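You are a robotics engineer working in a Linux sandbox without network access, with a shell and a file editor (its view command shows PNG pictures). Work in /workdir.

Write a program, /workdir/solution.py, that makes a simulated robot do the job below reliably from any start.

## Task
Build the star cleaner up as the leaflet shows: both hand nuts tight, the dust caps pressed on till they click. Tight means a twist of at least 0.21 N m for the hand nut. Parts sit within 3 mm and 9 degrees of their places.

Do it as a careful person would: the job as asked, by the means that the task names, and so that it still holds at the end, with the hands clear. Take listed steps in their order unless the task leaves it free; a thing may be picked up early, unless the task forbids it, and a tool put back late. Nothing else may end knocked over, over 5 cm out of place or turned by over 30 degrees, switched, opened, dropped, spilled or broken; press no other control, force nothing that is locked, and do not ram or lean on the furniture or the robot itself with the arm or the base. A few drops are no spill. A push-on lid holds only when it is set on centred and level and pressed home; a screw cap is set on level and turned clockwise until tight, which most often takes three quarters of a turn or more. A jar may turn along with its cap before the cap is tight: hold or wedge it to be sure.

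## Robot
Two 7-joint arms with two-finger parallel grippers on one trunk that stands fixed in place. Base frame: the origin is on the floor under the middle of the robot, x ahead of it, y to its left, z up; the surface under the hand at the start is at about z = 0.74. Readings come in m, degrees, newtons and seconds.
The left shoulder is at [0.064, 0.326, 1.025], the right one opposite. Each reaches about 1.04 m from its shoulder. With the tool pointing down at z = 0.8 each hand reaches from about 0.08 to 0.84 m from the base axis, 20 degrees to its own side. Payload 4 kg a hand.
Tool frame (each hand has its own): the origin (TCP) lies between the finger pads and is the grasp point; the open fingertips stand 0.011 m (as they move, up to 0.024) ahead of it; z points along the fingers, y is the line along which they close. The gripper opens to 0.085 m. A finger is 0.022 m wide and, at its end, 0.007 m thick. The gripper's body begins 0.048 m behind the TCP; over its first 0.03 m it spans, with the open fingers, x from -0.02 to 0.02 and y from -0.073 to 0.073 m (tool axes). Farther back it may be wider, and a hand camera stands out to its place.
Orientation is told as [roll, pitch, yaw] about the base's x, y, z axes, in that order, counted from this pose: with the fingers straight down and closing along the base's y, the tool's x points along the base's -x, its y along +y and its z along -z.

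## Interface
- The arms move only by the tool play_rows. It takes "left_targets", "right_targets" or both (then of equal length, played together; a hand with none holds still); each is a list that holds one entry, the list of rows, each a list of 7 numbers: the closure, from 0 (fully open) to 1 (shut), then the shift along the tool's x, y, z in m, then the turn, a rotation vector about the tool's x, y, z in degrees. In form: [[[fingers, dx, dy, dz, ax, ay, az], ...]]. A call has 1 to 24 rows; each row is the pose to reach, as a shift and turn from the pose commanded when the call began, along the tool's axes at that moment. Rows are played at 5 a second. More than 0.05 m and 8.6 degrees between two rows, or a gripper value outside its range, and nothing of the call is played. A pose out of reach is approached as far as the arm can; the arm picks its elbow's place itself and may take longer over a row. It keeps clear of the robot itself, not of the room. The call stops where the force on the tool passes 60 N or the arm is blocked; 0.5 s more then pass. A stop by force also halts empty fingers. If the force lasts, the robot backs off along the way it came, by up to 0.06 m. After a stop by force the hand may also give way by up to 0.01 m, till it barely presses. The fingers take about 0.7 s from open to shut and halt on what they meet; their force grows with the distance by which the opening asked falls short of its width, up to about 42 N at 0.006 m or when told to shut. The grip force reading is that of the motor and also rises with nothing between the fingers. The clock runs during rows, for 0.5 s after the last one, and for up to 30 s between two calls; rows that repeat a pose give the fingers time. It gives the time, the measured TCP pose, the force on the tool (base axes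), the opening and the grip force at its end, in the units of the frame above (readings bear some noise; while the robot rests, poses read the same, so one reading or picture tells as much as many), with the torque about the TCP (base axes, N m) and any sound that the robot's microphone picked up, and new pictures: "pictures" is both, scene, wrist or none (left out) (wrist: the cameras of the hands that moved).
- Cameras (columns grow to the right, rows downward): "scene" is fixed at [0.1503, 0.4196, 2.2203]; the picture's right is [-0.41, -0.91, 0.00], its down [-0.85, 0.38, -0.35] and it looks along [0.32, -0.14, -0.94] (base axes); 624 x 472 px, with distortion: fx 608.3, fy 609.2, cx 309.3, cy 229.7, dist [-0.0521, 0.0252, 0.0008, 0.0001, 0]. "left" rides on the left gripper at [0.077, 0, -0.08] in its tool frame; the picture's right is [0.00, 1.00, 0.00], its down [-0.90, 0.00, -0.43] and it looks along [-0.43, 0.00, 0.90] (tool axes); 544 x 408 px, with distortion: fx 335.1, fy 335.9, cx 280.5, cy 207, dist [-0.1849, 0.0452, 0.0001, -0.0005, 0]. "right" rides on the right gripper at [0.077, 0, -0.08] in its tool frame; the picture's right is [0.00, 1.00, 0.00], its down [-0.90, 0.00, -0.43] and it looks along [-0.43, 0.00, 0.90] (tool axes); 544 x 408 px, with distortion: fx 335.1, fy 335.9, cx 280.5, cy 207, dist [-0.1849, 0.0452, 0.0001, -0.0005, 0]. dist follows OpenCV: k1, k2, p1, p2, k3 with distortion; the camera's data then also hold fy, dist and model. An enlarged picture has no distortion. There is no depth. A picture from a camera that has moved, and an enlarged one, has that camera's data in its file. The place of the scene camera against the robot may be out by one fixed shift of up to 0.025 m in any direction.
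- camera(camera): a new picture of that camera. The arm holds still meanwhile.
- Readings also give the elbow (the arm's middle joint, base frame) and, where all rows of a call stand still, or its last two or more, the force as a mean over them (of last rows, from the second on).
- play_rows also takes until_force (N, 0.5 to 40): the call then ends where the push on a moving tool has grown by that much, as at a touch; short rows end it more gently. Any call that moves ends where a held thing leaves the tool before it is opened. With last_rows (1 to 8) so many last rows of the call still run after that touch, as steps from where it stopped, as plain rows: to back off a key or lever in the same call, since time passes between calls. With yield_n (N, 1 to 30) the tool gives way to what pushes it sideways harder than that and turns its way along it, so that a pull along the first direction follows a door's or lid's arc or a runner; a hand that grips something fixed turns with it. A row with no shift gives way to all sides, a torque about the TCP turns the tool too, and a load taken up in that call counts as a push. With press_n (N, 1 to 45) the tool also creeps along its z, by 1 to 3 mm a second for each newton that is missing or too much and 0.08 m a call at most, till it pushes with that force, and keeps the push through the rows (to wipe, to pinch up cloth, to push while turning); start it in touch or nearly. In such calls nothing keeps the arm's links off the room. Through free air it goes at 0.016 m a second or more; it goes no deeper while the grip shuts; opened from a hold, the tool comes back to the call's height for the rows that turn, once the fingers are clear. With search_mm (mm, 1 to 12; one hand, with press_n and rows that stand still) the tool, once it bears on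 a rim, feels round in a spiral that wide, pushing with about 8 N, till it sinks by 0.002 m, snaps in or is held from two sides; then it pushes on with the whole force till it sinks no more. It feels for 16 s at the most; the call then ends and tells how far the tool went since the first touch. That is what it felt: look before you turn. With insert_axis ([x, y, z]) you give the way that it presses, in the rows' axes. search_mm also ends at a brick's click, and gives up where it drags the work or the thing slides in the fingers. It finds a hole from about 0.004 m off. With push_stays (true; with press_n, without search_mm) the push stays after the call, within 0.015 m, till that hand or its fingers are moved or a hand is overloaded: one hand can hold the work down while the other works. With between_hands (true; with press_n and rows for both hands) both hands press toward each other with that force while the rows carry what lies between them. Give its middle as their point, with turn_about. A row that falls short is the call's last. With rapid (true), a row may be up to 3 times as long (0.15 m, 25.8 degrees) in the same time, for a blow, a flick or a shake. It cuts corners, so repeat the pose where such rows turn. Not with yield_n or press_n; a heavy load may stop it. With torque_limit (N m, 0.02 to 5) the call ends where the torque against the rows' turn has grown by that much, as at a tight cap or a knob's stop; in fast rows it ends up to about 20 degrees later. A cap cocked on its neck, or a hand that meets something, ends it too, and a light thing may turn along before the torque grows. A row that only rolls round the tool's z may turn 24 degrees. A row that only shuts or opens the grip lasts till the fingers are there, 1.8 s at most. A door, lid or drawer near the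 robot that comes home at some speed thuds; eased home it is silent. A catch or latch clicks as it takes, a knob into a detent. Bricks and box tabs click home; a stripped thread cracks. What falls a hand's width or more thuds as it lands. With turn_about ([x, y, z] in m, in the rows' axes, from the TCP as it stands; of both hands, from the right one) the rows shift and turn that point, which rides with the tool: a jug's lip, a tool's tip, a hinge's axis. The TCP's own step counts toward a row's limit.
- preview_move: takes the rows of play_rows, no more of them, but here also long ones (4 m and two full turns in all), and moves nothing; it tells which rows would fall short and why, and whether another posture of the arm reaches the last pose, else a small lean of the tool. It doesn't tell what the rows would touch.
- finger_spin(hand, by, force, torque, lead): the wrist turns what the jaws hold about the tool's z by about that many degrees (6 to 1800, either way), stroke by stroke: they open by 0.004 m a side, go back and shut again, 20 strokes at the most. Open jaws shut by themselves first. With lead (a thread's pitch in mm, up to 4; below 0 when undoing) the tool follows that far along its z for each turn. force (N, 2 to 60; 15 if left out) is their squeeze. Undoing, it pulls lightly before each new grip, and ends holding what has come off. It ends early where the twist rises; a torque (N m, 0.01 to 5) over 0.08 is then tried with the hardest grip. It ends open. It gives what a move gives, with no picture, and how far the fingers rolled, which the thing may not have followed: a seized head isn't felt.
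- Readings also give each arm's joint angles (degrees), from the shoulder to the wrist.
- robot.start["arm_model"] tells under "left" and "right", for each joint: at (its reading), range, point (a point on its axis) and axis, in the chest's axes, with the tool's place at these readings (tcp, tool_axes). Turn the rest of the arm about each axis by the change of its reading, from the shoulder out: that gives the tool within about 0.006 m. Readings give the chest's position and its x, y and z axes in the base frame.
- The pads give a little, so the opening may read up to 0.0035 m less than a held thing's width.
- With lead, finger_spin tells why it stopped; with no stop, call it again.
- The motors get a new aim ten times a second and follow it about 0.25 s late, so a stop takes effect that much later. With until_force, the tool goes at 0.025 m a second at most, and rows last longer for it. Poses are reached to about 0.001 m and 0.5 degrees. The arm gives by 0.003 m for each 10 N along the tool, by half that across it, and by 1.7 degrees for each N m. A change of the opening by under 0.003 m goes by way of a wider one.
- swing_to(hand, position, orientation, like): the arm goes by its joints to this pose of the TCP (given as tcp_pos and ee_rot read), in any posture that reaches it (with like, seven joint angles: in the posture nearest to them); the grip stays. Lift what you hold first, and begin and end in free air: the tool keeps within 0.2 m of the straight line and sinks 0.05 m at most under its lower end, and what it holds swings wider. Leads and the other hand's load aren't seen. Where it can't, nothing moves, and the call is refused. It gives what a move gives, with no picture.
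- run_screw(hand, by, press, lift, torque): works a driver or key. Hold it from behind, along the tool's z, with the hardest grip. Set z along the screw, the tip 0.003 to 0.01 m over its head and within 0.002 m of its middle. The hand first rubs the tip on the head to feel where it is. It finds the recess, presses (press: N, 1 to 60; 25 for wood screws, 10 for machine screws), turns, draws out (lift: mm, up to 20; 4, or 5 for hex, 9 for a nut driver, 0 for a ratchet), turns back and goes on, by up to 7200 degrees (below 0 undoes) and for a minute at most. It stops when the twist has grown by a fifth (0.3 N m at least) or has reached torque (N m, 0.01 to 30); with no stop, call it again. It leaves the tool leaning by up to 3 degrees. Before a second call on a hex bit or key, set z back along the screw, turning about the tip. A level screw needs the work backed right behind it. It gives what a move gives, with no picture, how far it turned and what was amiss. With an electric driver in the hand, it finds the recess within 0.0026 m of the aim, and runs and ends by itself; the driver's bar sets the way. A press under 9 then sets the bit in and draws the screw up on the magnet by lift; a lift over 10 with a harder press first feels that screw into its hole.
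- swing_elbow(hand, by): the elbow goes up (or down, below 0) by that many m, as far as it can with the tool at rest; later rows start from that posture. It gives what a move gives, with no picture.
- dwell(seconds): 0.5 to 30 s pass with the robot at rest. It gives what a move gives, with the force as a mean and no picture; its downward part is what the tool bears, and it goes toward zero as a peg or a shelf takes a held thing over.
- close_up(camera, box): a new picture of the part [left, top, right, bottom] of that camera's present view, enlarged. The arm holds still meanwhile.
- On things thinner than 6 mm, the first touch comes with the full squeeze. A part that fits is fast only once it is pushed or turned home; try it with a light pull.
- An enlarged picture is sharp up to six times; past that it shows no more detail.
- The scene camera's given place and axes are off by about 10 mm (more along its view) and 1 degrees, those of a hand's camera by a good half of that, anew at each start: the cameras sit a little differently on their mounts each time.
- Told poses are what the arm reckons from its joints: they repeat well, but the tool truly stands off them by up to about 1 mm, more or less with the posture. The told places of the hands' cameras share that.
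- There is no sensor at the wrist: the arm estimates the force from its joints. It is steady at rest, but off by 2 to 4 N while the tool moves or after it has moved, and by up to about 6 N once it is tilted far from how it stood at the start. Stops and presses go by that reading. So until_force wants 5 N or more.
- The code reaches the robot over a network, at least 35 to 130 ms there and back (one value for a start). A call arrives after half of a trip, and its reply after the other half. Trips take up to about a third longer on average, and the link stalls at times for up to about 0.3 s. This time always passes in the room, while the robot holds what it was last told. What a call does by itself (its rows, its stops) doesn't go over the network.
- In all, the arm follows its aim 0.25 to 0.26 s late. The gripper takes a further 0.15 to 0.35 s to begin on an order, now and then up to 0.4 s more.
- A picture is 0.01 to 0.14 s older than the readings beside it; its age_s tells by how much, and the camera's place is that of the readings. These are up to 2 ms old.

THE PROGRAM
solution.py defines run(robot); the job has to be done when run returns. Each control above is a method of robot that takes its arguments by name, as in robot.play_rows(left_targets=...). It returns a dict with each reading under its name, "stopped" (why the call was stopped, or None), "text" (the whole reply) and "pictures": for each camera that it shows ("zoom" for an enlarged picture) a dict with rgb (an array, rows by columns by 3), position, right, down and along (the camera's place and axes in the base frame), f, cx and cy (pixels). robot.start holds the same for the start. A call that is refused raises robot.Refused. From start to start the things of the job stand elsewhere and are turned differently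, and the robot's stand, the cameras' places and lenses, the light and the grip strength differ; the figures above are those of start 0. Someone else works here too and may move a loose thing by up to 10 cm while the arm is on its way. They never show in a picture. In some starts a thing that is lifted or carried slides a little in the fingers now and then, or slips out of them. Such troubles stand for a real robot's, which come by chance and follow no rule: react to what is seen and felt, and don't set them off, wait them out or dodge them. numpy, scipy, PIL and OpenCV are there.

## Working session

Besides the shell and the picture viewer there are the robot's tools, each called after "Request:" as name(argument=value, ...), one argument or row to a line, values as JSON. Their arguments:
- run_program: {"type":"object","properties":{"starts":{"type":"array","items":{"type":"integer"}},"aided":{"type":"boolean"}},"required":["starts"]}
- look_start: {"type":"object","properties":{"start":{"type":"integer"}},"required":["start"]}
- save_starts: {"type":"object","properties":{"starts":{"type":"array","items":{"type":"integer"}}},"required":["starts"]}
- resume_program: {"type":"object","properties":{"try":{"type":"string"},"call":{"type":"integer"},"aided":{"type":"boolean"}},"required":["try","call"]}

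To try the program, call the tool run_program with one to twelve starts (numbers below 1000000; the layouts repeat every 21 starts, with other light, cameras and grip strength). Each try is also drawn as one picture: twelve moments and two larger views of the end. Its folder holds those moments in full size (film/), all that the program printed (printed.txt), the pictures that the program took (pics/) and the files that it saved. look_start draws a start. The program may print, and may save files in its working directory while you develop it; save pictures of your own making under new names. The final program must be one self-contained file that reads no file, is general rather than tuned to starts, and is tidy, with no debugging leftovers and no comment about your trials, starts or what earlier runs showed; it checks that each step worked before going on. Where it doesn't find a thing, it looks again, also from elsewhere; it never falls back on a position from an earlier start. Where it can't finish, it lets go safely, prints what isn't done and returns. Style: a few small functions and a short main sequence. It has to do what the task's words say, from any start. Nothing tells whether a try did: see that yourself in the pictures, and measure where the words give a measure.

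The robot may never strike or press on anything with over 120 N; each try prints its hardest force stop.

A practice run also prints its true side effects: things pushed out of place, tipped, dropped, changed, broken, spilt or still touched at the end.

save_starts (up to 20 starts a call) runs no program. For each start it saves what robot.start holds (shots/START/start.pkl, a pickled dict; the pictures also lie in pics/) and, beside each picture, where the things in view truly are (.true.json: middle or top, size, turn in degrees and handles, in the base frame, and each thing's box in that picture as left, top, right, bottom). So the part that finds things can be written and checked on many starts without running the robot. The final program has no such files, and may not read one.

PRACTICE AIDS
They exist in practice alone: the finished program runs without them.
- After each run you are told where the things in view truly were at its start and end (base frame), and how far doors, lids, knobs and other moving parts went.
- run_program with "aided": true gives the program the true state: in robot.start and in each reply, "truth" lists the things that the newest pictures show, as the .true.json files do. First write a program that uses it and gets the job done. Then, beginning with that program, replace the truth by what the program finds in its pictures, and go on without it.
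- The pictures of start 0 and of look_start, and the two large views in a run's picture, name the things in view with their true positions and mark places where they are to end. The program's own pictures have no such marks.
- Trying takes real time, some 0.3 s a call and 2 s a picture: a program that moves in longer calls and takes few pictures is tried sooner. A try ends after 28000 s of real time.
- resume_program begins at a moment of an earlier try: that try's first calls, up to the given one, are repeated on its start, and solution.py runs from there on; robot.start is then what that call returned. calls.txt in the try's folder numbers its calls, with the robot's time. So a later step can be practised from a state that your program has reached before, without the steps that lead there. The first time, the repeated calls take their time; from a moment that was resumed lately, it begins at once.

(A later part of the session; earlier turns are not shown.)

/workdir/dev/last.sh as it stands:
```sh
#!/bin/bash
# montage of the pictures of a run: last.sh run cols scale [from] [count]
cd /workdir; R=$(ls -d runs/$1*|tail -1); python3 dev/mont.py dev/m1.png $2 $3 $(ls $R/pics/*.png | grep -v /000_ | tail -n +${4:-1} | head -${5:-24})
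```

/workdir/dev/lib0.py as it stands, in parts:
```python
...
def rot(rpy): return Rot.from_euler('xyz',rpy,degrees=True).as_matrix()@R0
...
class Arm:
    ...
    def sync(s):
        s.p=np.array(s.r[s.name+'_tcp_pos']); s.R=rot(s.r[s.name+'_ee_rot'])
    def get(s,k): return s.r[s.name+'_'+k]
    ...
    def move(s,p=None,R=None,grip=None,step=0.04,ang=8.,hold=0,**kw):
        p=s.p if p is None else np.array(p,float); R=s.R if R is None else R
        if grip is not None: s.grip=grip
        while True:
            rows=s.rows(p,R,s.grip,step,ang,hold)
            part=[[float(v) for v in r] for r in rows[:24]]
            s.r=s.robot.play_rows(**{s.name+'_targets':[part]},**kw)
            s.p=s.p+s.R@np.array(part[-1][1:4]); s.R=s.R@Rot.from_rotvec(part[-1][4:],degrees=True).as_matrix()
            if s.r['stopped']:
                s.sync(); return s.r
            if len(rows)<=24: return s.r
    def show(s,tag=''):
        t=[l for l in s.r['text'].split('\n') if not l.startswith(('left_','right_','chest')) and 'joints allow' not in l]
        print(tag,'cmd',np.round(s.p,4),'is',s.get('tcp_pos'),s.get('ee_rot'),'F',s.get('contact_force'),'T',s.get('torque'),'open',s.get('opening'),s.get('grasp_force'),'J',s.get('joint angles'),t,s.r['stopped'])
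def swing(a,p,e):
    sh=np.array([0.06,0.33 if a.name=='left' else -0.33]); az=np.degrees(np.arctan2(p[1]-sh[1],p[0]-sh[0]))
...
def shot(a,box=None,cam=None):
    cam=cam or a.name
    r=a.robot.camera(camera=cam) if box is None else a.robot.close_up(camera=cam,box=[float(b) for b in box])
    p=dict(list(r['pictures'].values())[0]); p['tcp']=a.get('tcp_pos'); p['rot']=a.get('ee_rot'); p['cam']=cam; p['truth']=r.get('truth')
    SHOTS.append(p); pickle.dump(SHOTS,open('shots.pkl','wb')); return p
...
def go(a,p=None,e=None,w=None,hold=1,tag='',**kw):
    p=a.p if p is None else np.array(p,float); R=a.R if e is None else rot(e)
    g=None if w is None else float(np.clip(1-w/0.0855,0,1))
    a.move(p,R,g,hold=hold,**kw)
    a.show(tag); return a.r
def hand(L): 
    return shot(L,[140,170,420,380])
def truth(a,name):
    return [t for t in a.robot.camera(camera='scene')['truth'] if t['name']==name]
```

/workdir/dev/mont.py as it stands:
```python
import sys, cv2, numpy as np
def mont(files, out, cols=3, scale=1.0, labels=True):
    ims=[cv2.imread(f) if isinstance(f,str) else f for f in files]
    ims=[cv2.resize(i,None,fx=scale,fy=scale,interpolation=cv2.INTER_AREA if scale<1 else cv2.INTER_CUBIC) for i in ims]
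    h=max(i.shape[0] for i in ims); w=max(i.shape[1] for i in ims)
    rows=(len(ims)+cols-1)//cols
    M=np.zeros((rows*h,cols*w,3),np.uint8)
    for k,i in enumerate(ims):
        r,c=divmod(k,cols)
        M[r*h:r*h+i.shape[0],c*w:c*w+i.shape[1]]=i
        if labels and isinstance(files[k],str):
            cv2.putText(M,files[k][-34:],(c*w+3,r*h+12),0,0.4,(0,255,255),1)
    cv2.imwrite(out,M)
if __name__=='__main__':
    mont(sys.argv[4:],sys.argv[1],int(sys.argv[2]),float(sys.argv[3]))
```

View /workdir/dev/m1.png

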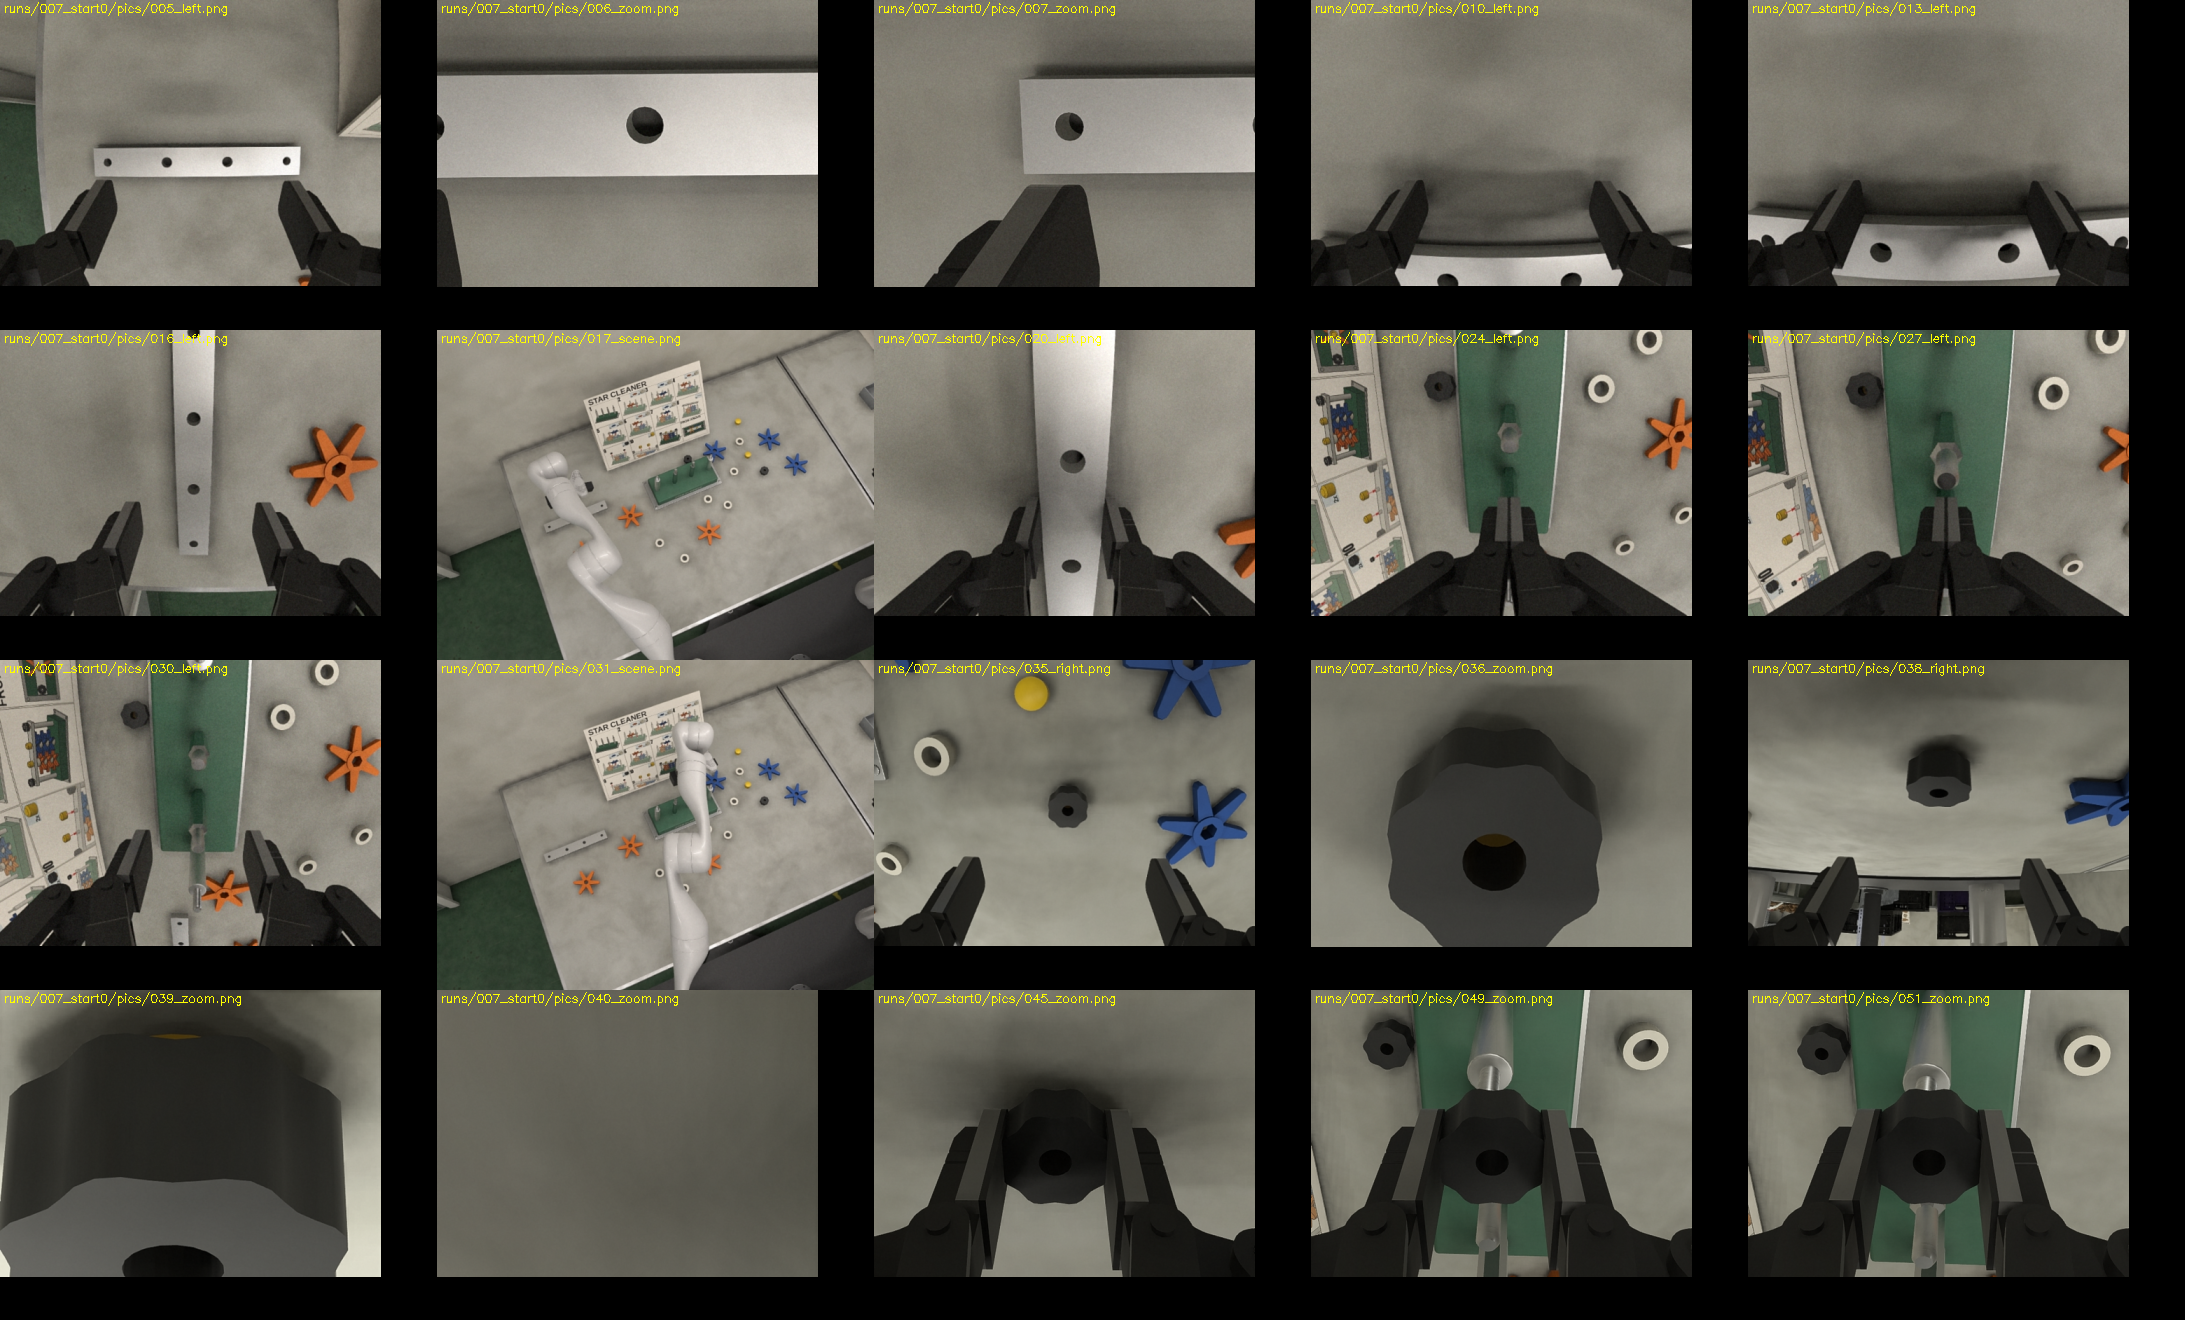

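```bash
cd /workdir; head -20 runs/007*/calls.txt | tr '\n' ';'; python3 - <<'EOF'
s=open('dev/lib0.py').read()
s=s.replace("""            if s.r['stopped']:
                s.sync(); return s.r
""","""            if s.r['stopped']:
                s.sync(); s.n=1; return s.r
            if not kw:
                s.n=min(getattr(s,'n',1)+1,4); s.p=s.p+(np.array(s.get('tcp_pos'))-s.p)/s.n
                s.R=Rot.from_rotvec(Rot.from_matrix(rot(s.get('ee_rot'))@s.R.T).as_rotvec()/s.n).as_matrix()@s.R
            elif 'press_n' in kw or 'yield_n' in kw: s.sync(); s.n=1
""")
open('dev/lib0.py','w').write(s)
EOF
cat dev/lib0.py > solution.py; cat >> solution.py <<'EOF'
def run(robot):
    L=Arm(robot,'left'); Rr=Arm(robot,'right')
    t=time.time()
    x,y,yaw=0.704,0.485,90
    go(L,[x,y,0.765],[0,0,yaw],w=0.05); go(L,w=0,hold=3,tag='grip'); shot(L)
    for z in (0.775,0.79,0.82,0.86,0.93):
        go(L,[x,y,z],hold=2); print(truth(L,'bridge bar')) if z in (0.79,0.93) else 0
    shot(L)
    go(L,[0.6747,0.08,0.925],[0,0,90]); shot(L)
    go(L,[0.6747,0.08,0.885],until_force=8,tag='ins'); shot(L)
    go(L,w=0.05,hold=2); go(L,[0.6747,0.08,0.95]); shot(L)
    print(truth(L,'bridge bar'))
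    go(L,[0.45,0.4,1.05],[0,0,180])
    swing(Rr,[0.593,-0.216,0.84],[0,0,180])
    go(Rr,[0.593,-0.216,0.80],[0,0,180],w=0.05); go(Rr,[0.593,-0.216,0.768]); go(Rr,w=0,hold=3,tag='grip')
    go(Rr,[0.593,-0.216,0.93]); go(Rr,[0.6747,-0.02,0.928],[0,0,90]); hand(Rr)
    go(Rr,[0.6747,-0.02,0.9],until_force=6,tag='set'); hand(Rr)
    print(truth(Rr,'hand nut'))
    print(time.time()-t)
EOF
```

```text
1 7.2 s swing_to;2 14.5 s swing_to;3 14.6 s camera;4 14.6 s close_up;5 14.7 s close_up;6 16.2 s play_rows;7 18.7 s play_rows;8 18.7 s camera;9 21.1 s play_rows;10 21.1 s camera;11 22.3 s play_rows;12 25.4 s play_rows;13 25.5 s camera;14 25.6 s camera;15 26.9 s play_rows;16 29.3 s play_rows;17 29.3 s camera;18 31.3 s play_rows;19 34.4 s play_rows;20 34.5 s camera;
```

Request:
resume_program(
  try="007_start0",
  call=12,
  aided=true,
)

```text
start 0: the program ran to its end; ended at 60 s after 30 calls; force stops 0; side effects: star nut is still touched; picture: runs/008_start0/film.png
truly, at the start (base frame, m): orange star wheel middle [0.463, 0.073, 0.747], turned 159.0 degrees; spacer ring middle [0.635, -0.112, 0.747], turned 141.0 degrees; blue star wheel middle [0.704, -0.299, 0.747], turned 157.0 degrees; spacer ring middle [0.496, 0.249, 0.747], turned 98.0 degrees; orange star wheel middle [0.628, 0.305, 0.747], turned 17.0 degrees; spacer ring middle [0.412, 0.192, 0.747], turned 22.0 degrees; blue star wheel middle [0.741, -0.084, 0.747], turned 23.0 degrees; spacer ring middle [0.575, 0.024, 0.747], turned -41.0 degrees; orange star wheel middle [0.566, 0.496, 0.747], turned 8.0 degrees; spacer ring middle [0.738, -0.189, 0.747], turned -17.0 degrees; blue star wheel middle [0.57, -0.341, 0.747], turned -158.0 degrees; spacer ring middle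 [0.527, -0.031, 0.747], turned 83.0 degrees; bridge bar middle [0.797, 0.485, 0.746], turned -89.0 degrees; hand nut middle [0.748, 0.024, 0.749], turned -96.0 degrees; dust cap middle [0.676, -0.192, 0.749], turned -104.0 degrees; hand nut middle [0.593, -0.216, 0.749], turned 67.0 degrees
truly, at the end (base frame, m): orange star wheel middle [0.463, 0.073, 0.747], turned 159.0 degrees; spacer ring middle [0.635, -0.112, 0.747], turned 141.0 degrees; spacer ring middle [0.496, 0.249, 0.747], turned 98.0 degrees; orange star wheel middle [0.628, 0.305, 0.747], turned 17.0 degrees; spacer ring middle [0.412, 0.192, 0.747], turned 22.0 degrees; blue star wheel middle [0.741, -0.084, 0.747], turned 23.0 degrees; spacer ring middle [0.575, 0.024, 0.747], turned -41.0 degrees; orange star wheel middle [0.566, 0.496, 0.747], turned 8.0 degrees; spacer ring middle [0.738, -0.189, 0.747], turned -17.0 degrees; blue star wheel middle [0.57, -0.341, 0.747], turned -158.0 degrees; spacer ring middle [0.527, -0.031, 0.747], turned 83.0 degrees; bridge bar middle [0.705, 0.487, 0.746], turned -90.0 degrees; hand nut middle [0.748, 0.024, 0.749], turned -96.0 degrees; dust cap middle [0.676, -0.192, 0.749], turned -104.0 degrees; hand nut middle [0.674, -0.02, 0.895], turned -22.0 degrees; leaflet middle [0.919, 0.105, 0.873], turned -91.0 degrees
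0.1] F [-0.4, 1.8, -1.4] T [-0.04, -0.26, 0.1] open 0.0497 0.1 J [18.5, 57.3, -14.2, 32.7, 11.8, 91.0, 63.8] ['t: 43.3'] None
[{'name': 'bridge bar', 'centre': [0.705, 0.487, 0.746], 'size': [0.232, 0.032, 0.012], 'yaw': -90.0, 'tilt': 0, 'foot_top_z': [0.74, 0.752]}]
 cmd [0.4499 0.4003 1.0499] is [0.4495, 0.4011, 1.0494] [0.2, 0.1, -179.9] F [-0.5, 1.3, -1.0] T [0.08, -0.15, 0.06] open 0.0497 0.0 J [-6.6, 12.4, 5.2, 91.8, -1.3, 75.8, 11.8] ['t: 46.5'] None
swing cmd [ 0.5929 -0.2159  0.8393] is [0.5929, -0.2159, 0.8393] [0.0, 0.1, -179.8] F [1.0, 0.7, -0.3] T [-0.12, 0.24, 0.04] open 0.0851 0.0 J [22.6, 43.9, 18.7, 82.7, -15.6, 55.8, 0.1] ['t: 49.3'] None
 cmd [ 0.5931 -0.216   0.8004] is [0.5932, -0.2161, 0.8008] [-0.3, -0.1, 179.7] F [0.4, 0.6, -0.2] T [-0.14, 0.04, -0.02] open 0.0499 0.0 J [21.7, 47.3, 17.5, 84.2, -16.8, 51.2, 0.7] ['t: 50.7'] None
 cmd [ 0.5929 -0.2163  0.7679] is [0.5926, -0.2168, 0.7677] [-0.3, -0.2, 179.6] F [0.9, -0.6, -0.4] T [0.0, 0.14, -0.03] open 0.0504 0.1 J [21.1, 50.2, 16.5, 85.3, -17.6, 47.2, 1.4] ['t: 51.7'] None
grip cmd [ 0.5928 -0.2163  0.7681] is [0.5927, -0.2165, 0.7687] [-0.2, -0.2, 179.6] F [1.4, 0.0, -0.9] T [-0.04, 0.27, -0.11] open 0.0292 41.7 J [21.2, 50.1, 16.5, 85.2, -17.6, 47.3, 1.3] ['t: 53.6'] None
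 cmd [ 0.593  -0.2158  0.9302] is [0.5932, -0.2153, 0.9309] [0.1, -0.1, 179.6] F [1.1, 0.0, -0.7] T [-0.02, 0.22, 0.04] open 0.0292 41.7 J [22.7, 37.8, 19.2, 75.5, -12.4, 68.8, -3.1] ['t: 55.4'] None
 cmd [ 0.6746 -0.0198  0.9278] is [0.6745, -0.0191, 0.9274] [0.0, -0.1, 90.2] F [0.9, -0.1, -1.3] T [-0.02, 0.01, -0.11] open 0.0292 41.2 J [33.2, 63.7, 35.6, 24.4, -31.7, 95.8, -109.1] ['t: 58.5'] None
set cmd [ 0.6743 -0.0198  0.9137] is [0.6743, -0.0198, 0.9137] [0.0, -0.1, 90.3] F [0.9, 0.7, -0.6] T [-0.18, -0.01, 0.02] open 0.0292 41.2 J [33.9, 63.6, 35.3, 27.5, -31.3, 93.2, -108.1] ['t: 60.2', "stopped in row 1 (right hand): the force on the tool changed by as much as was asked; the commanded pose now lies on the row's line, as far along as the tool got"] stopped in row 1 (right hand): the force on the tool changed by as much as was asked; the commanded pose now lies on the row's line, as far along as the tool got
[{'name': 'hand nut', 'centre': [0.748, 0.024, 0.749], 'size': [0.032, 0.032, 0.019], 'yaw': -96.0, 'tilt': 0, 'foot_top_z': [0.74, 0.759]}, {'name': 'hand nut', 'centre': [0.674, -0.02, 0.895], 'size': [0.032, 0.032, 0.019], 'yaw': -22.0, 'tilt': 0, 'foot_top_z': [0.885, 0.904]}]
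31.77259850502014
```

```bash
cd /workdir; cat runs/008*/printed.txt | cut -c1-400 | head -11; dev/last.sh 008 4 0.6
```

```text
 cmd [0.704  0.4848 0.7646] is [0.704, 0.4847, 0.7642] [0.1, 0.0, 90.1] F [1.1, 0.7, -1.4] T [-0.02, 0.01, 0.17] open 0.0504 0.1 J [-18.7, 65.2, -14.1, 50.8, 14.1, 65.5, 96.6] ['t: 26.8'] None
grip cmd [0.704  0.4848 0.7646] is [0.7041, 0.4848, 0.7645] [0.1, -0.1, 90.1] F [0.2, 0.5, -0.7] T [0.01, -0.15, 0.16] open 0.032 42.1 J [-18.7, 65.2, -14.1, 50.7, 14.1, 65.6, 96.6] ['t: 28.7'] None
 cmd [0.7039 0.4849 0.7748] is [0.7037, 0.4847, 0.7744] [0.1, 0.0, 90.1] F [-0.6, 2.7, -4.1] T [-0.35, -0.11, -0.05] open 0.032 42.3 J [-18.7, 64.3, -14.2, 50.7, 14.0, 66.4, 96.6] ['t: 29.9'] None
 cmd [0.704  0.4849 0.7901] is [0.7042, 0.4845, 0.7903] [0.0, -0.1, 90.1] F [-0.6, 1.1, -1.2] T [-0.12, -0.17, 0.07] open 0.0048 2.1 J [-18.7, 63.3, -14.4, 49.9, 13.9, 68.2, 96.8] ['t: 31.1'] None
[{'name': 'bridge bar', 'centre': [0.705, 0.487, 0.746], 'size': [0.232, 0.032, 0.012], 'yaw': -90.0, 'tilt': 0, 'foot_top_z': [0.74, 0.752]}]
 cmd [0.7059 0.4855 0.8038] is [0.7059, 0.4855, 0.8038] [-0.4, -0.2, 90.1] F [-0.3, 1.1, 3.1] T [0.11, -0.12, 0.02] open 0.0 33.5 J [-18.7, 62.4, -14.5, 49.4, 13.8, 69.2, 96.9] ['t: 32.0', 'stopped in row 2 (left hand): the held thing left the tool; the commanded pose is now the measured one'] stopped in row 2 (left hand): the held thing left the tool; the commanded pose is now the measured one
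 cmd [0.7026 0.4848 0.8566] is [0.7012, 0.4845, 0.8532] [0.3, 0.0, 90.1] F [0.3, 0.8, -0.6] T [0.09, -0.12, -0.11] open 0.0 33.7 J [-18.7, 59.3, -14.9, 46.7, 13.3, 75.6, 97.4] ['t: 33.4'] None
 cmd [0.7038 0.4849 0.929 ] is [0.7035, 0.4848, 0.927] [0.3, 0.0, 90.1] F [0.1, 0.8, -0.8] T [0.02, -0.05, 0.08] open 0.0 33.4 J [-17.9, 57.2, -15.1, 37.4, 12.7, 86.8, 98.6] ['t: 34.7'] None
[{'name': 'bridge bar', 'centre': [0.705, 0.487, 0.746], 'size': [0.232, 0.032, 0.012], 'yaw': -90.0, 'tilt': 0, 'foot_top_z': [0.74, 0.752]}]
 cmd [0.6745 0.0799 0.9244] is [0.674, 0.0795, 0.9227] [0.3, -0.1, 90.1] F [-0.6, 2.1, -1.1] T [-0.27, -0.28, 0.17] open 0.0 33.4 J [18.0, 57.5, -14.3, 37.3, 11.9, 86.4, 63.2] ['t: 37.8'] None
ins cmd [0.6747 0.08   0.885 ] is [0.6746, 0.0798, 0.8834] [0.3, 0.0, 90.1] F [-0.4, 1.1, -0.3] T [-0.12, -0.17, 0.08] open 0.0 33.3 J [17.6, 58.7, -14.2, 42.2, 12.1, 80.5, 62.7] ['t: 40.1'] None
```

View /workdir/dev/m1.png

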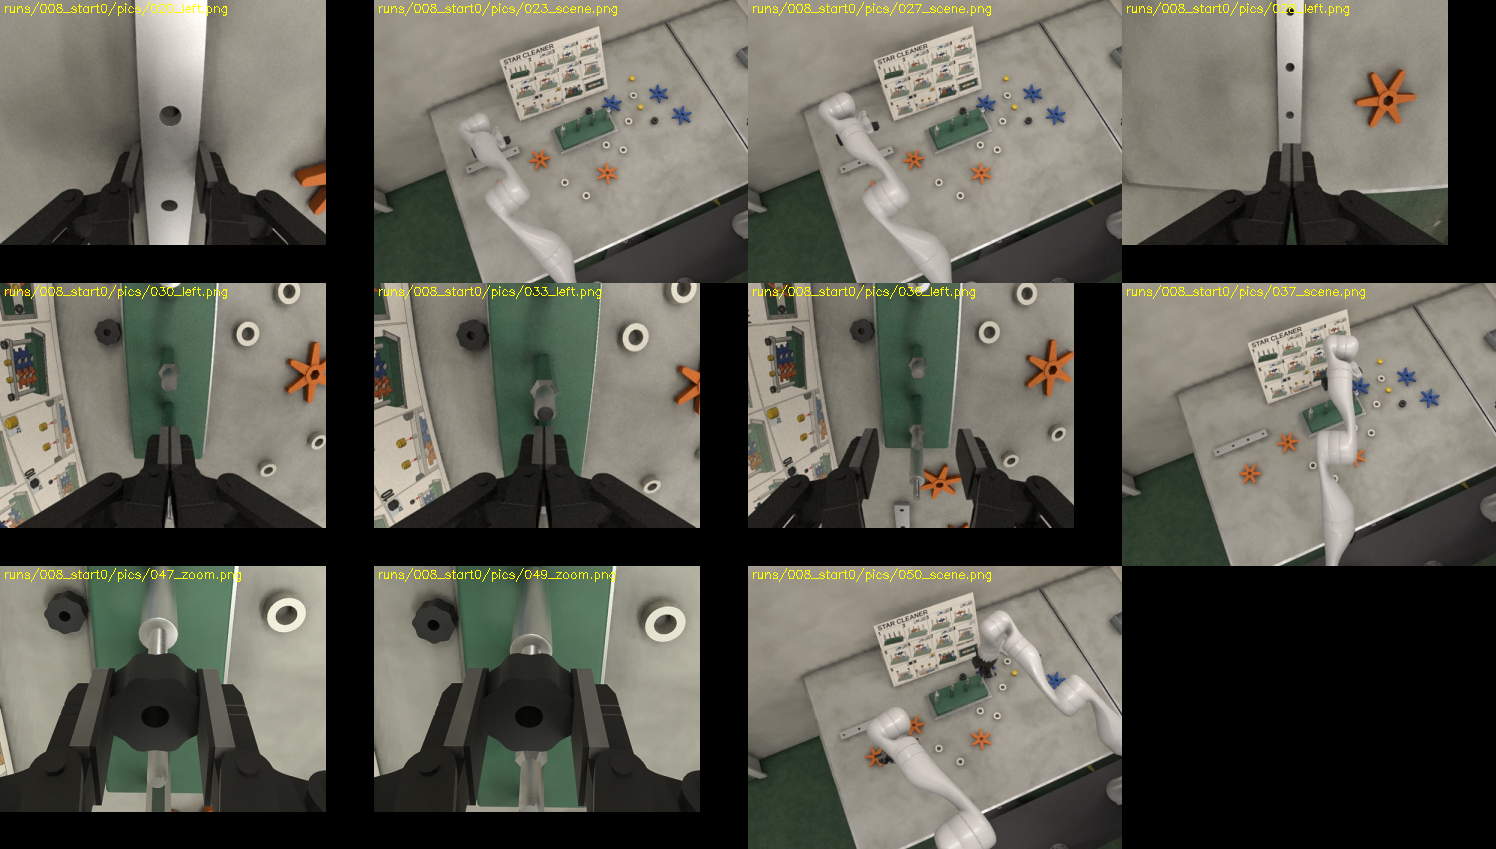

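```bash
cd /workdir; head -12 runs/008*/calls.txt | tr '\n' ';'; sed -n 13,26p runs/008*/calls.txt | tr '\n' ';'
cat dev/lib0.py > solution.py; cat >> solution.py <<'EOF'
def run(robot):
    L=Arm(robot,'left'); Rr=Arm(robot,'right')
    t=time.time()
    for k in range(3):
        b=truth(L,'bridge bar')[0]; x,y=b['centre'][:2]; yaw=b['yaw']%180
        go(L,[x,y,0.81],[0,0,yaw],w=0.05)
        go(L,[x,y,0.765],[0,0,yaw],w=0.05); go(L,w=0,hold=3,tag='grip')
        for z in (0.79,0.82):
            go(L,[x,y,z],hold=2)
        if L.get('opening')>0.02: break
    go(L,[x,y,0.93])
    shot(L)
    go(L,[0.6747,0.08,0.925],[0,0,90]); shot(L); print(truth(L,'bridge bar'))
    go(L,[0.6747,0.08,0.885],until_force=8,tag='ins'); shot(L)
    go(L,w=0.05,hold=2); go(L,[0.6747,0.08,0.95]); shot(L)
    print(truth(L,'bridge bar'))
    go(L,[0.45,0.4,1.05],[0,0,180])
    swing(Rr,[0.593,-0.216,0.84],[0,0,180])
    go(Rr,[0.593,-0.216,0.80],[0,0,180],w=0.05); go(Rr,[0.593,-0.216,0.768]); go(Rr,w=0,hold=3,tag='grip')
    go(Rr,[0.593,-0.216,0.93]); go(Rr,[0.6747,-0.02,0.928],[0,0,90]); hand(Rr)
    go(Rr,[0.6747,-0.02,0.9],until_force=6,tag='set'); hand(Rr)
    print(truth(Rr,'hand nut'))
    print(time.time()-t)
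EOF
```

```text
1 7.2 s swing_to;2 14.5 s swing_to;3 14.6 s camera;4 14.6 s close_up;5 14.7 s close_up;6 16.2 s play_rows;7 18.7 s play_rows;8 18.7 s camera;9 21.1 s play_rows;10 21.1 s camera;11 22.3 s play_rows;12 25.4 s play_rows;13 26.8 s play_rows;14 28.7 s play_rows;15 28.8 s camera;16 29.9 s play_rows;17 31.1 s play_rows;18 31.1 s camera;19 32.0 s play_rows;20 33.4 s play_rows;21 34.7 s play_rows;22 34.7 s camera;23 34.8 s camera;24 37.8 s play_rows;25 37.8 s camera;26 40.1 s play_rows;
```

Request:
resume_program(
  try="008_start0",
  call=19,
  aided=true,
)

```text
start 0: the program ran to its end; ended at 65 s after 28 calls; force stops 0; side effects: star nut is still touched; picture: runs/009_start0/film.png
truly, at the start (base frame, m): orange star wheel middle [0.463, 0.073, 0.747], turned 159.0 degrees; spacer ring middle [0.635, -0.112, 0.747], turned 141.0 degrees; blue star wheel middle [0.704, -0.299, 0.747], turned 157.0 degrees; spacer ring middle [0.496, 0.249, 0.747], turned 98.0 degrees; orange star wheel middle [0.628, 0.305, 0.747], turned 17.0 degrees; spacer ring middle [0.412, 0.192, 0.747], turned 22.0 degrees; blue star wheel middle [0.741, -0.084, 0.747], turned 23.0 degrees; spacer ring middle [0.575, 0.024, 0.747], turned -41.0 degrees; orange star wheel middle [0.566, 0.496, 0.747], turned 8.0 degrees; spacer ring middle [0.738, -0.189, 0.747], turned -17.0 degrees; blue star wheel middle [0.57, -0.341, 0.747], turned -158.0 degrees; spacer ring middle [0.527, -0.031, 0.747], turned 83.0 degrees; bridge bar middle [0.797, 0.485, 0.746], turned -89.0 degrees; hand nut middle [0.748, 0.024, 0.749], turned -96.0 degrees; dust cap middle [0.676, -0.192, 0.749], turned -104.0 degrees; hand nut middle [0.593, -0.216, 0.749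], turned 67.0 degrees
truly, at the end (base frame, m): orange star wheel middle [0.463, 0.073, 0.747], turned 159.0 degrees; spacer ring middle [0.635, -0.112, 0.747], turned 141.0 degrees; spacer ring middle [0.496, 0.249, 0.747], turned 98.0 degrees; orange star wheel middle [0.628, 0.305, 0.747], turned 17.0 degrees; spacer ring middle [0.412, 0.192, 0.747], turned 22.0 degrees; blue star wheel middle [0.741, -0.084, 0.747], turned 23.0 degrees; spacer ring middle [0.575, 0.024, 0.747], turned -41.0 degrees; orange star wheel middle [0.566, 0.496, 0.747], turned 8.0 degrees; spacer ring middle [0.738, -0.189, 0.747], turned -17.0 degrees; blue star wheel middle [0.57, -0.341, 0.747], turned -158.0 degrees; spacer ring middle [0.527, -0.031, 0.747], turned 83.0 degrees; bridge bar middle [0.675, 0.081, 0.872], turned -90.0 degrees; hand nut middle [0.748, 0.024, 0.749], turned -96.0 degrees; dust cap middle [0.676, -0.192, 0.749], turned -104.0 degrees; hand nut middle [0.674, -0.02, 0.895], turned -23.0 degrees; leaflet middle [0.919, 0.105, 0.873], turned -91.0 degrees
 0.0, 90.1] F [-1.3, 1.1, -0.3] T [0.09, -0.05, 0.35] open 0.0504 0.1 J [18.4, 57.0, -14.2, 33.3, 11.8, 90.6, 63.7] ['t: 48.6'] None
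[{'name': 'bridge bar', 'centre': [0.675, 0.081, 0.872], 'size': [0.232, 0.032, 0.012], 'yaw': -90.0, 'tilt': 0, 'foot_top_z': [0.866, 0.878]}]
 cmd [0.4498 0.4002 1.0498] is [0.4493, 0.4006, 1.0492] [-0.1, 0.0, -179.8] F [0.2, 1.5, -2.0] T [-0.08, -0.08, 0.13] open 0.0504 0.0 J [-6.2, 12.3, 5.2, 91.9, -1.0, 75.7, 11.4] ['t: 51.8'] None
swing cmd [ 0.5927 -0.2156  0.8394] is [0.5927, -0.2156, 0.8394] [-0.1, -0.1, 179.9] F [0.7, -0.5, -0.7] T [0.02, 0.11, 0.01] open 0.0851 0.0 J [22.5, 44.0, 18.6, 82.5, -15.6, 56.1, -0.1] ['t: 54.6'] None
 cmd [ 0.5932 -0.2162  0.8001] is [0.5934, -0.2163, 0.8002] [-0.1, -0.1, 179.9] F [0.6, -0.1, -0.5] T [-0.1, 0.13, 0.05] open 0.0499 0.0 J [21.8, 47.3, 17.4, 84.2, -16.6, 51.1, 0.8] ['t: 55.5'] None
 cmd [ 0.5929 -0.2161  0.7682] is [0.5927, -0.2164, 0.7686] [0.2, 0.1, 179.9] F [1.7, -0.7, -1.5] T [0.2, 0.27, -0.05] open 0.0499 0.0 J [21.6, 50.1, 16.6, 85.4, -17.2, 47.0, 1.1] ['t: 56.5'] None
grip cmd [ 0.5928 -0.2162  0.7683] is [0.5926, -0.2164, 0.7685] [0.2, 0.1, 179.9] F [1.9, -0.6, -1.8] T [0.17, 0.27, -0.07] open 0.0292 41.7 J [21.6, 50.1, 16.7, 85.4, -17.2, 47.0, 1.1] ['t: 58.4'] None
 cmd [ 0.593  -0.2161  0.93  ] is [0.5929, -0.2163, 0.9302] [0.2, 0.1, 180.0] F [0.0, 0.7, -0.7] T [-0.13, -0.07, 0.0] open 0.0292 41.8 J [22.7, 37.7, 19.1, 75.9, -12.2, 68.4, -2.8] ['t: 60.1'] None
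 cmd [ 0.6748 -0.02    0.9279] is [0.6751, -0.02, 0.9275] [-0.1, 0.0, 90.1] F [0.1, -1.3, -0.9] T [0.19, -0.07, 0.03] open 0.0292 42.1 J [33.1, 63.7, 35.4, 24.3, -31.4, 95.8, -109.2] ['t: 63.3'] None
set cmd [ 0.6744 -0.0197  0.9136] is [0.6744, -0.0197, 0.9136] [-0.1, 0.0, 90.2] F [2.1, -0.5, 0.8] T [0.05, 0.2, -0.05] open 0.0292 42.2 J [33.9, 63.6, 35.2, 27.5, -31.1, 93.2, -108.3] ['t: 65.0', "stopped in row 1 (right hand): the force on the tool changed by as much as was asked; the commanded pose now lies on the row's line, as far along as the tool got"] stopped in row 1 (right hand): the force on the tool changed by as much as was asked; the commanded pose now lies on the row's line, as far along as the tool got
[{'name': 'hand nut', 'centre': [0.748, 0.024, 0.749], 'size': [0.032, 0.032, 0.019], 'yaw': -96.0, 'tilt': 0, 'foot_top_z': [0.74, 0.759]}, {'name': 'hand nut', 'centre': [0.674, -0.02, 0.895], 'size': [0.032, 0.032, 0.019], 'yaw': -23.0, 'tilt': 0, 'foot_top_z': [0.885, 0.904]}]
40.26023554801941
```

```bash
cd /workdir; cat runs/009*/printed.txt | cut -c1-330 | sed 's/J \[[^]]*\]//'; tail -3 runs/009*/calls.txt
```

```text
 cmd [0.704  0.486  0.8098] is [0.7039, 0.486, 0.8095] [0.1, 0.0, 89.6] F [0.1, 1.4, -0.7] T [0.1, -0.21, -0.04] open 0.0504 0.0  ['t: 33.3'] None
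 cmd [0.7039 0.486  0.765 ] is [0.7036, 0.486, 0.7651] [0.2, 0.0, 90.1] F [-0.2, 1.0, -0.6] T [0.05, 0.02, 0.02] open 0.0504 0.1  ['t: 34.4'] None
grip cmd [0.7038 0.486  0.7651] is [0.7035, 0.486, 0.7654] [0.1, 0.0, 90.1] F [-2.0, 1.8, 0.8] T [-0.28, -0.48, 0.06] open 0.032 41.7  ['t: 36.4'] None
 cmd [0.704 0.486 0.79 ] is [0.7039, 0.4862, 0.7898] [0.1, 0.0, 90.1] F [-1.0, 1.5, -3.3] T [-0.08, -0.29, 0.19] open 0.032 41.5  ['t: 37.5'] None
 cmd [0.704  0.486  0.8201] is [0.7039, 0.4858, 0.8204] [0.1, 0.0, 90.1] F [-0.1, 3.1, -4.0] T [-0.31, -0.18, -0.13] open 0.032 42.2  ['t: 38.7'] None
 cmd [0.7041 0.486  0.9301] is [0.7045, 0.4859, 0.9305] [0.1, 0.0, 90.1] F [-0.6, 1.9, -2.6] T [-0.2, -0.07, 0.11] open 0.032 42.3  ['t: 40.0'] None
 cmd [0.6746 0.08   0.9251] is [0.6744, 0.08, 0.9255] [0.1, 0.0, 90.1] F [-0.8, 1.7, -3.7] T [0.05, -0.24, 0.15] open 0.032 42.0  ['t: 43.2'] None
[{'name': 'bridge bar', 'centre': [0.674, 0.081, 0.906], 'size': [0.232, 0.032, 0.012], 'yaw': -90.0, 'tilt': 0, 'foot_top_z': [0.9, 0.912]}]
ins cmd [0.6749 0.0799 0.8908] is [0.6749, 0.0799, 0.8908] [0.1, 0.0, 90.1] F [-1.4, 1.6, -3.0] T [-0.17, -0.2, 0.16] open 0.032 41.5  ['t: 45.8', "stopped in row 3 (left hand): the force on the tool changed by as much as was asked; the commanded pose now lies on the row's line, as fa
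 cmd [0.6749 0.0799 0.8908] is [0.6749, 0.08, 0.8908] [0.1, 0.0, 90.1] F [-1.2, 1.5, -1.8] T [-0.12, -0.29, 0.18] open 0.0504 0.0  ['t: 47.4'] None
 cmd [0.6745 0.0798 0.9501] is [0.6742, 0.0794, 0.9503] [0.1, 0.0, 90.1] F [-1.3, 1.1, -0.3] T [0.09, -0.05, 0.35] open 0.0504 0.1  ['t: 48.6'] None
[{'name': 'bridge bar', 'centre': [0.675, 0.081, 0.872], 'size': [0.232, 0.032, 0.012], 'yaw': -90.0, 'tilt': 0, 'foot_top_z': [0.866, 0.878]}]
 cmd [0.4498 0.4002 1.0498] is [0.4493, 0.4006, 1.0492] [-0.1, 0.0, -179.8] F [0.2, 1.5, -2.0] T [-0.08, -0.08, 0.13] open 0.0504 0.0  ['t: 51.8'] None
swing cmd [ 0.5927 -0.2156  0.8394] is [0.5927, -0.2156, 0.8394] [-0.1, -0.1, 179.9] F [0.7, -0.5, -0.7] T [0.02, 0.11, 0.01] open 0.0851 0.0  ['t: 54.6'] None
 cmd [ 0.5932 -0.2162  0.8001] is [0.5934, -0.2163, 0.8002] [-0.1, -0.1, 179.9] F [0.6, -0.1, -0.5] T [-0.1, 0.13, 0.05] open 0.0499 0.0  ['t: 55.5'] None
 cmd [ 0.5929 -0.2161  0.7682] is [0.5927, -0.2164, 0.7686] [0.2, 0.1, 179.9] F [1.7, -0.7, -1.5] T [0.2, 0.27, -0.05] open 0.0499 0.0  ['t: 56.5'] None
grip cmd [ 0.5928 -0.2162  0.7683] is [0.5926, -0.2164, 0.7685] [0.2, 0.1, 179.9] F [1.9, -0.6, -1.8] T [0.17, 0.27, -0.07] open 0.0292 41.7  ['t: 58.4'] None
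 cmd [ 0.593  -0.2161  0.93  ] is [0.5929, -0.2163, 0.9302] [0.2, 0.1, 180.0] F [0.0, 0.7, -0.7] T [-0.13, -0.07, 0.0] open 0.0292 41.8  ['t: 60.1'] None
 cmd [ 0.6748 -0.02    0.9279] is [0.6751, -0.02, 0.9275] [-0.1, 0.0, 90.1] F [0.1, -1.3, -0.9] T [0.19, -0.07, 0.03] open 0.0292 42.1  ['t: 63.3'] None
set cmd [ 0.6744 -0.0197  0.9136] is [0.6744, -0.0197, 0.9136] [-0.1, 0.0, 90.2] F [2.1, -0.5, 0.8] T [0.05, 0.2, -0.05] open 0.0292 42.2  ['t: 65.0', "stopped in row 1 (right hand): the force on the tool changed by as much as was asked; the commanded pose now lies on the row's line
[{'name': 'hand nut', 'centre': [0.748, 0.024, 0.749], 'size': [0.032, 0.032, 0.019], 'yaw': -96.0, 'tilt': 0, 'foot_top_z': [0.74, 0.759]}, {'name': 'hand nut', 'centre': [0.674, -0.02, 0.895], 'size': [0.032, 0.032, 0.019], 'yaw': -23.0, 'tilt': 0, 'foot_top_z': [0.885, 0.904]}]
40.26023554801941
45 65.0 s play_rows
46 65.0 s close_up
47 65.1 s camera
```

```bash
cd /workdir; cat dev/lib0.py > solution.py; cat >> solution.py <<'EOF'
def run(robot):
    L=Arm(robot,'left'); Rr=Arm(robot,'right'); Rr.grip=1
    t=time.time()
    for k in range(4):
        Rr.r=robot.finger_spin(hand='right',by=1080,torque=0.3,lead=1.25); Rr.sync(); Rr.show('spin'); print([k for k in Rr.r if not k.startswith(('left','right_'))])
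        print(truth(Rr,'hand nut')[-1],time.time()-t); hand(Rr)
EOF
```

```text
(no output)
```

Request:
resume_program(
  try="009_start0",
  call=45,
  aided=true,
)

```text
start 0: the program ran to its end; ended at 268 s after 12 calls; force stops 0; side effects: none; picture: runs/010_start0/film.png
truly, at the start (base frame, m): orange star wheel middle [0.463, 0.073, 0.747], turned 159.0 degrees; spacer ring middle [0.635, -0.112, 0.747], turned 141.0 degrees; blue star wheel middle [0.704, -0.299, 0.747], turned 157.0 degrees; spacer ring middle [0.496, 0.249, 0.747], turned 98.0 degrees; orange star wheel middle [0.628, 0.305, 0.747], turned 17.0 degrees; spacer ring middle [0.412, 0.192, 0.747], turned 22.0 degrees; blue star wheel middle [0.741, -0.084, 0.747], turned 23.0 degrees; spacer ring middle [0.575, 0.024, 0.747], turned -41.0 degrees; orange star wheel middle [0.566, 0.496, 0.747], turned 8.0 degrees; spacer ring middle [0.738, -0.189, 0.747], turned -17.0 degrees; blue star wheel middle [0.57, -0.341, 0.747], turned -158.0 degrees; spacer ring middle [0.527, -0.031, 0.747], turned 83.0 degrees; bridge bar middle [0.797, 0.485, 0.746], turned -89.0 degrees; hand nut middle [0.748, 0.024, 0.749], turned -96.0 degrees; dust cap middle [0.676, -0.192, 0.749], turned -104.0 degrees; hand nut middle [0.593, -0.216, 0.749], turned 67.0 degrees
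truly, at the end (base frame, m): orange star wheel middle [0.463, 0.073, 0.747], turned 159.0 degrees; spacer ring middle [0.635, -0.112, 0.747], turned 141.0 degrees; spacer ring middle [0.496, 0.249, 0.747], turned 98.0 degrees; orange star wheel middle [0.628, 0.305, 0.747], turned 17.0 degrees; spacer ring middle [0.412, 0.192, 0.747], turned 22.0 degrees; blue star wheel middle [0.741, -0.084, 0.747], turned 23.0 degrees; spacer ring middle [0.575, 0.024, 0.747], turned -41.0 degrees; orange star wheel middle [0.566, 0.496, 0.747], turned 8.0 degrees; spacer ring middle [0.738, -0.189, 0.747], turned -17.0 degrees; blue star wheel middle [0.57, -0.341, 0.747], turned -158.0 degrees; spacer ring middle [0.527, -0.031, 0.747], turned 83.0 degrees; bridge bar middle [0.675, 0.081, 0.872], turned -90.0 degrees; hand nut middle [0.748, 0.024, 0.749], turned -96.0 degrees; dust cap middle [0.676, -0.192, 0.749], turned -104.0 degrees; hand nut middle [0.674, -0.02, 0.887], turned -45.0 degrees; leaflet middle [0.919, 0.105, 0.873], turned -91.0 degrees
spin cmd [ 0.6742 -0.0201  0.911 ] is [0.6742, -0.0201, 0.911] [0.0, -0.1, 39.7] F [0.0, -1.3, -0.7] T [0.19, -0.07, 0.01] open 0.0444 0.1 J [31.4, 62.6, 22.2, 28.1, -19.7, 91.1, -161.4] ['t: 125.4', 'fingers rolled: 770.0', 'strokes: 5'] None
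['stopped', 'text', 't', 'chest position', 'chest axes', 'fingers rolled', 'strokes', 'truth', 'pictures']
{'name': 'hand nut', 'centre': [0.748, 0.024, 0.749], 'size': [0.032, 0.032, 0.019], 'yaw': -96.0, 'tilt': 0, 'foot_top_z': [0.74, 0.759]} 48.726900815963745
spin cmd [ 0.6741 -0.0204  0.9094] is [0.6741, -0.0204, 0.9094] [0.6, -0.5, 49.9] F [0.0, -1.6, -1.5] T [0.17, -0.02, -0.01] open 0.0444 0.1 J [30.3, 62.2, 18.2, 28.7, -16.8, 90.1, -151.8] ['t: 185.1', 'fingers rolled: 710.0', 'strokes: 5'] None
['stopped', 'text', 't', 'chest position', 'chest axes', 'fingers rolled', 'strokes', 'truth', 'pictures']
{'name': 'hand nut', 'centre': [0.674, -0.02, 0.89], 'size': [0.032, 0.032, 0.019], 'yaw': -63.0, 'tilt': 0, 'foot_top_z': [0.88, 0.899]} 98.54829406738281
spin cmd [ 0.6738 -0.0193  0.9104] is [0.6738, -0.0193, 0.9104] [-0.6, -0.3, 113.8] F [2.4, -0.2, -0.4] T [0.06, 0.41, -0.04] open 0.0444 0.0 J [29.0, 61.5, 10.4, 29.6, -9.5, 88.7, -90.1] ['t: 255.4', 'fingers rolled: 696.0', 'strokes: 6', 'stopped: the twist at the wrist rose to the torque asked for'] the twist at the wrist rose to the torque asked for
['stopped', 'text', 't', 'chest position', 'chest axes', 'fingers rolled', 'strokes', 'truth', 'pictures']
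{'name': 'hand nut', 'centre': [0.674, -0.02, 0.887], 'size': [0.032, 0.032, 0.019], 'yaw': -45.0, 'tilt': 0, 'foot_top_z': [0.878, 0.897]} 149.64054465293884
spin cmd [ 0.6739 -0.0193  0.9105] is [0.6739, -0.0193, 0.9105] [-0.5, -0.3, 113.3] F [0.0, -0.7, -1.0] T [0.0, -0.02, -0.03] open 0.0444 0.1 J [29.0, 61.7, 10.5, 29.1, -9.5, 89.1, -90.6] ['t: 267.4', 'fingers rolled: 1.0', 'strokes: 2', 'stopped: the twist at the wrist rose to the torque asked for'] the twist at the wrist rose to the torque asked for
['stopped', 'text', 't', 'chest position', 'chest axes', 'fingers rolled', 'strokes', 'truth', 'pictures']
{'name': 'hand nut', 'centre': [0.674, -0.02, 0.887], 'size': [0.032, 0.032, 0.019], 'yaw': -45.0, 'tilt': 0, 'foot_top_z': [0.878, 0.897]} 159.42665076255798
```

```bash
cd /workdir; cat runs/010*/printed.txt | cut -c1-900 ; tail -3 runs/010*/calls.txt
```

```text
spin cmd [ 0.6742 -0.0201  0.911 ] is [0.6742, -0.0201, 0.911] [0.0, -0.1, 39.7] F [0.0, -1.3, -0.7] T [0.19, -0.07, 0.01] open 0.0444 0.1 J [31.4, 62.6, 22.2, 28.1, -19.7, 91.1, -161.4] ['t: 125.4', 'fingers rolled: 770.0', 'strokes: 5'] None
['stopped', 'text', 't', 'chest position', 'chest axes', 'fingers rolled', 'strokes', 'truth', 'pictures']
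{'name': 'hand nut', 'centre': [0.748, 0.024, 0.749], 'size': [0.032, 0.032, 0.019], 'yaw': -96.0, 'tilt': 0, 'foot_top_z': [0.74, 0.759]} 48.726900815963745
spin cmd [ 0.6741 -0.0204  0.9094] is [0.6741, -0.0204, 0.9094] [0.6, -0.5, 49.9] F [0.0, -1.6, -1.5] T [0.17, -0.02, -0.01] open 0.0444 0.1 J [30.3, 62.2, 18.2, 28.7, -16.8, 90.1, -151.8] ['t: 185.1', 'fingers rolled: 710.0', 'strokes: 5'] None
['stopped', 'text', 't', 'chest position', 'chest axes', 'fingers rolled', 'strokes', 'truth', 'pictures']
{'name': 'hand nut', 'centre': [0.674, -0.02, 0.89], 'size': [0.032, 0.032, 0.019], 'yaw': -63.0, 'tilt': 0, 'foot_top_z': [0.88, 0.899]} 98.54829406738281
spin cmd [ 0.6738 -0.0193  0.9104] is [0.6738, -0.0193, 0.9104] [-0.6, -0.3, 113.8] F [2.4, -0.2, -0.4] T [0.06, 0.41, -0.04] open 0.0444 0.0 J [29.0, 61.5, 10.4, 29.6, -9.5, 88.7, -90.1] ['t: 255.4', 'fingers rolled: 696.0', 'strokes: 6', 'stopped: the twist at the wrist rose to the torque asked for'] the twist at the wrist rose to the torque asked for
['stopped', 'text', 't', 'chest position', 'chest axes', 'fingers rolled', 'strokes', 'truth', 'pictures']
{'name': 'hand nut', 'centre': [0.674, -0.02, 0.887], 'size': [0.032, 0.032, 0.019], 'yaw': -45.0, 'tilt': 0, 'foot_top_z': [0.878, 0.897]} 149.64054465293884
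spin cmd [ 0.6739 -0.0193  0.9105] is [0.6739, -0.0193, 0.9105] [-0.5, -0.3, 113.3] F [0.0, -0.7, -1.0] T [0.0, -0.02, -0.03] open 0.0444 0.1 J [29.0, 61.7, 10.5, 29.1, -9.5, 89.1, -90.6] ['t: 267.4', 'fingers rolled: 1.0', 'strokes: 2', 'stopped: the twist at the wrist rose to the torque asked for'] the twist at the wrist rose to the torque asked for
['stopped', 'text', 't', 'chest position', 'chest axes', 'fingers rolled', 'strokes', 'truth', 'pictures']
{'name': 'hand nut', 'centre': [0.674, -0.02, 0.887], 'size': [0.032, 0.032, 0.019], 'yaw': -45.0, 'tilt': 0, 'foot_top_z': [0.878, 0.897]} 159.42665076255798
55 267.4 s finger_spin
56 267.5 s camera
57 267.5 s close_up
```

```bash
cd /workdir; cat dev/lib0.py > solution.py; cat >> solution.py <<'EOF'
def run(robot):
    L=Arm(robot,'left'); Rr=Arm(robot,'right'); Rr.grip=0.5
    t=time.time()
    go(Rr,[0.6745,-0.02,0.905],[0,0,113.3]); go(Rr,hold=5,tag='open')
    go(Rr,w=0,hold=5,tag='grip')
    def turn(d):
        Rr.r=robot.play_rows(right_targets=[[[1,0,0,0,0,0,d]]*6])
        tr=[t for t in robot.camera(camera='right')['truth'] if t['name']=='hand nut' and t['centre'][2]>0.8]
        print(d,Rr.get('ee_rot'),Rr.get('torque'),Rr.get('contact_force'),Rr.get('opening'),tr[0]['yaw'] if tr else None,[l for l in Rr.r['text'].split('\n') if not l.startswith(('left','right','chest','t:'))])
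    for d in [-2]*3+[-4]*4+[4]*4+[2]*14: turn(d)
EOF
```

```text
(no output)
```

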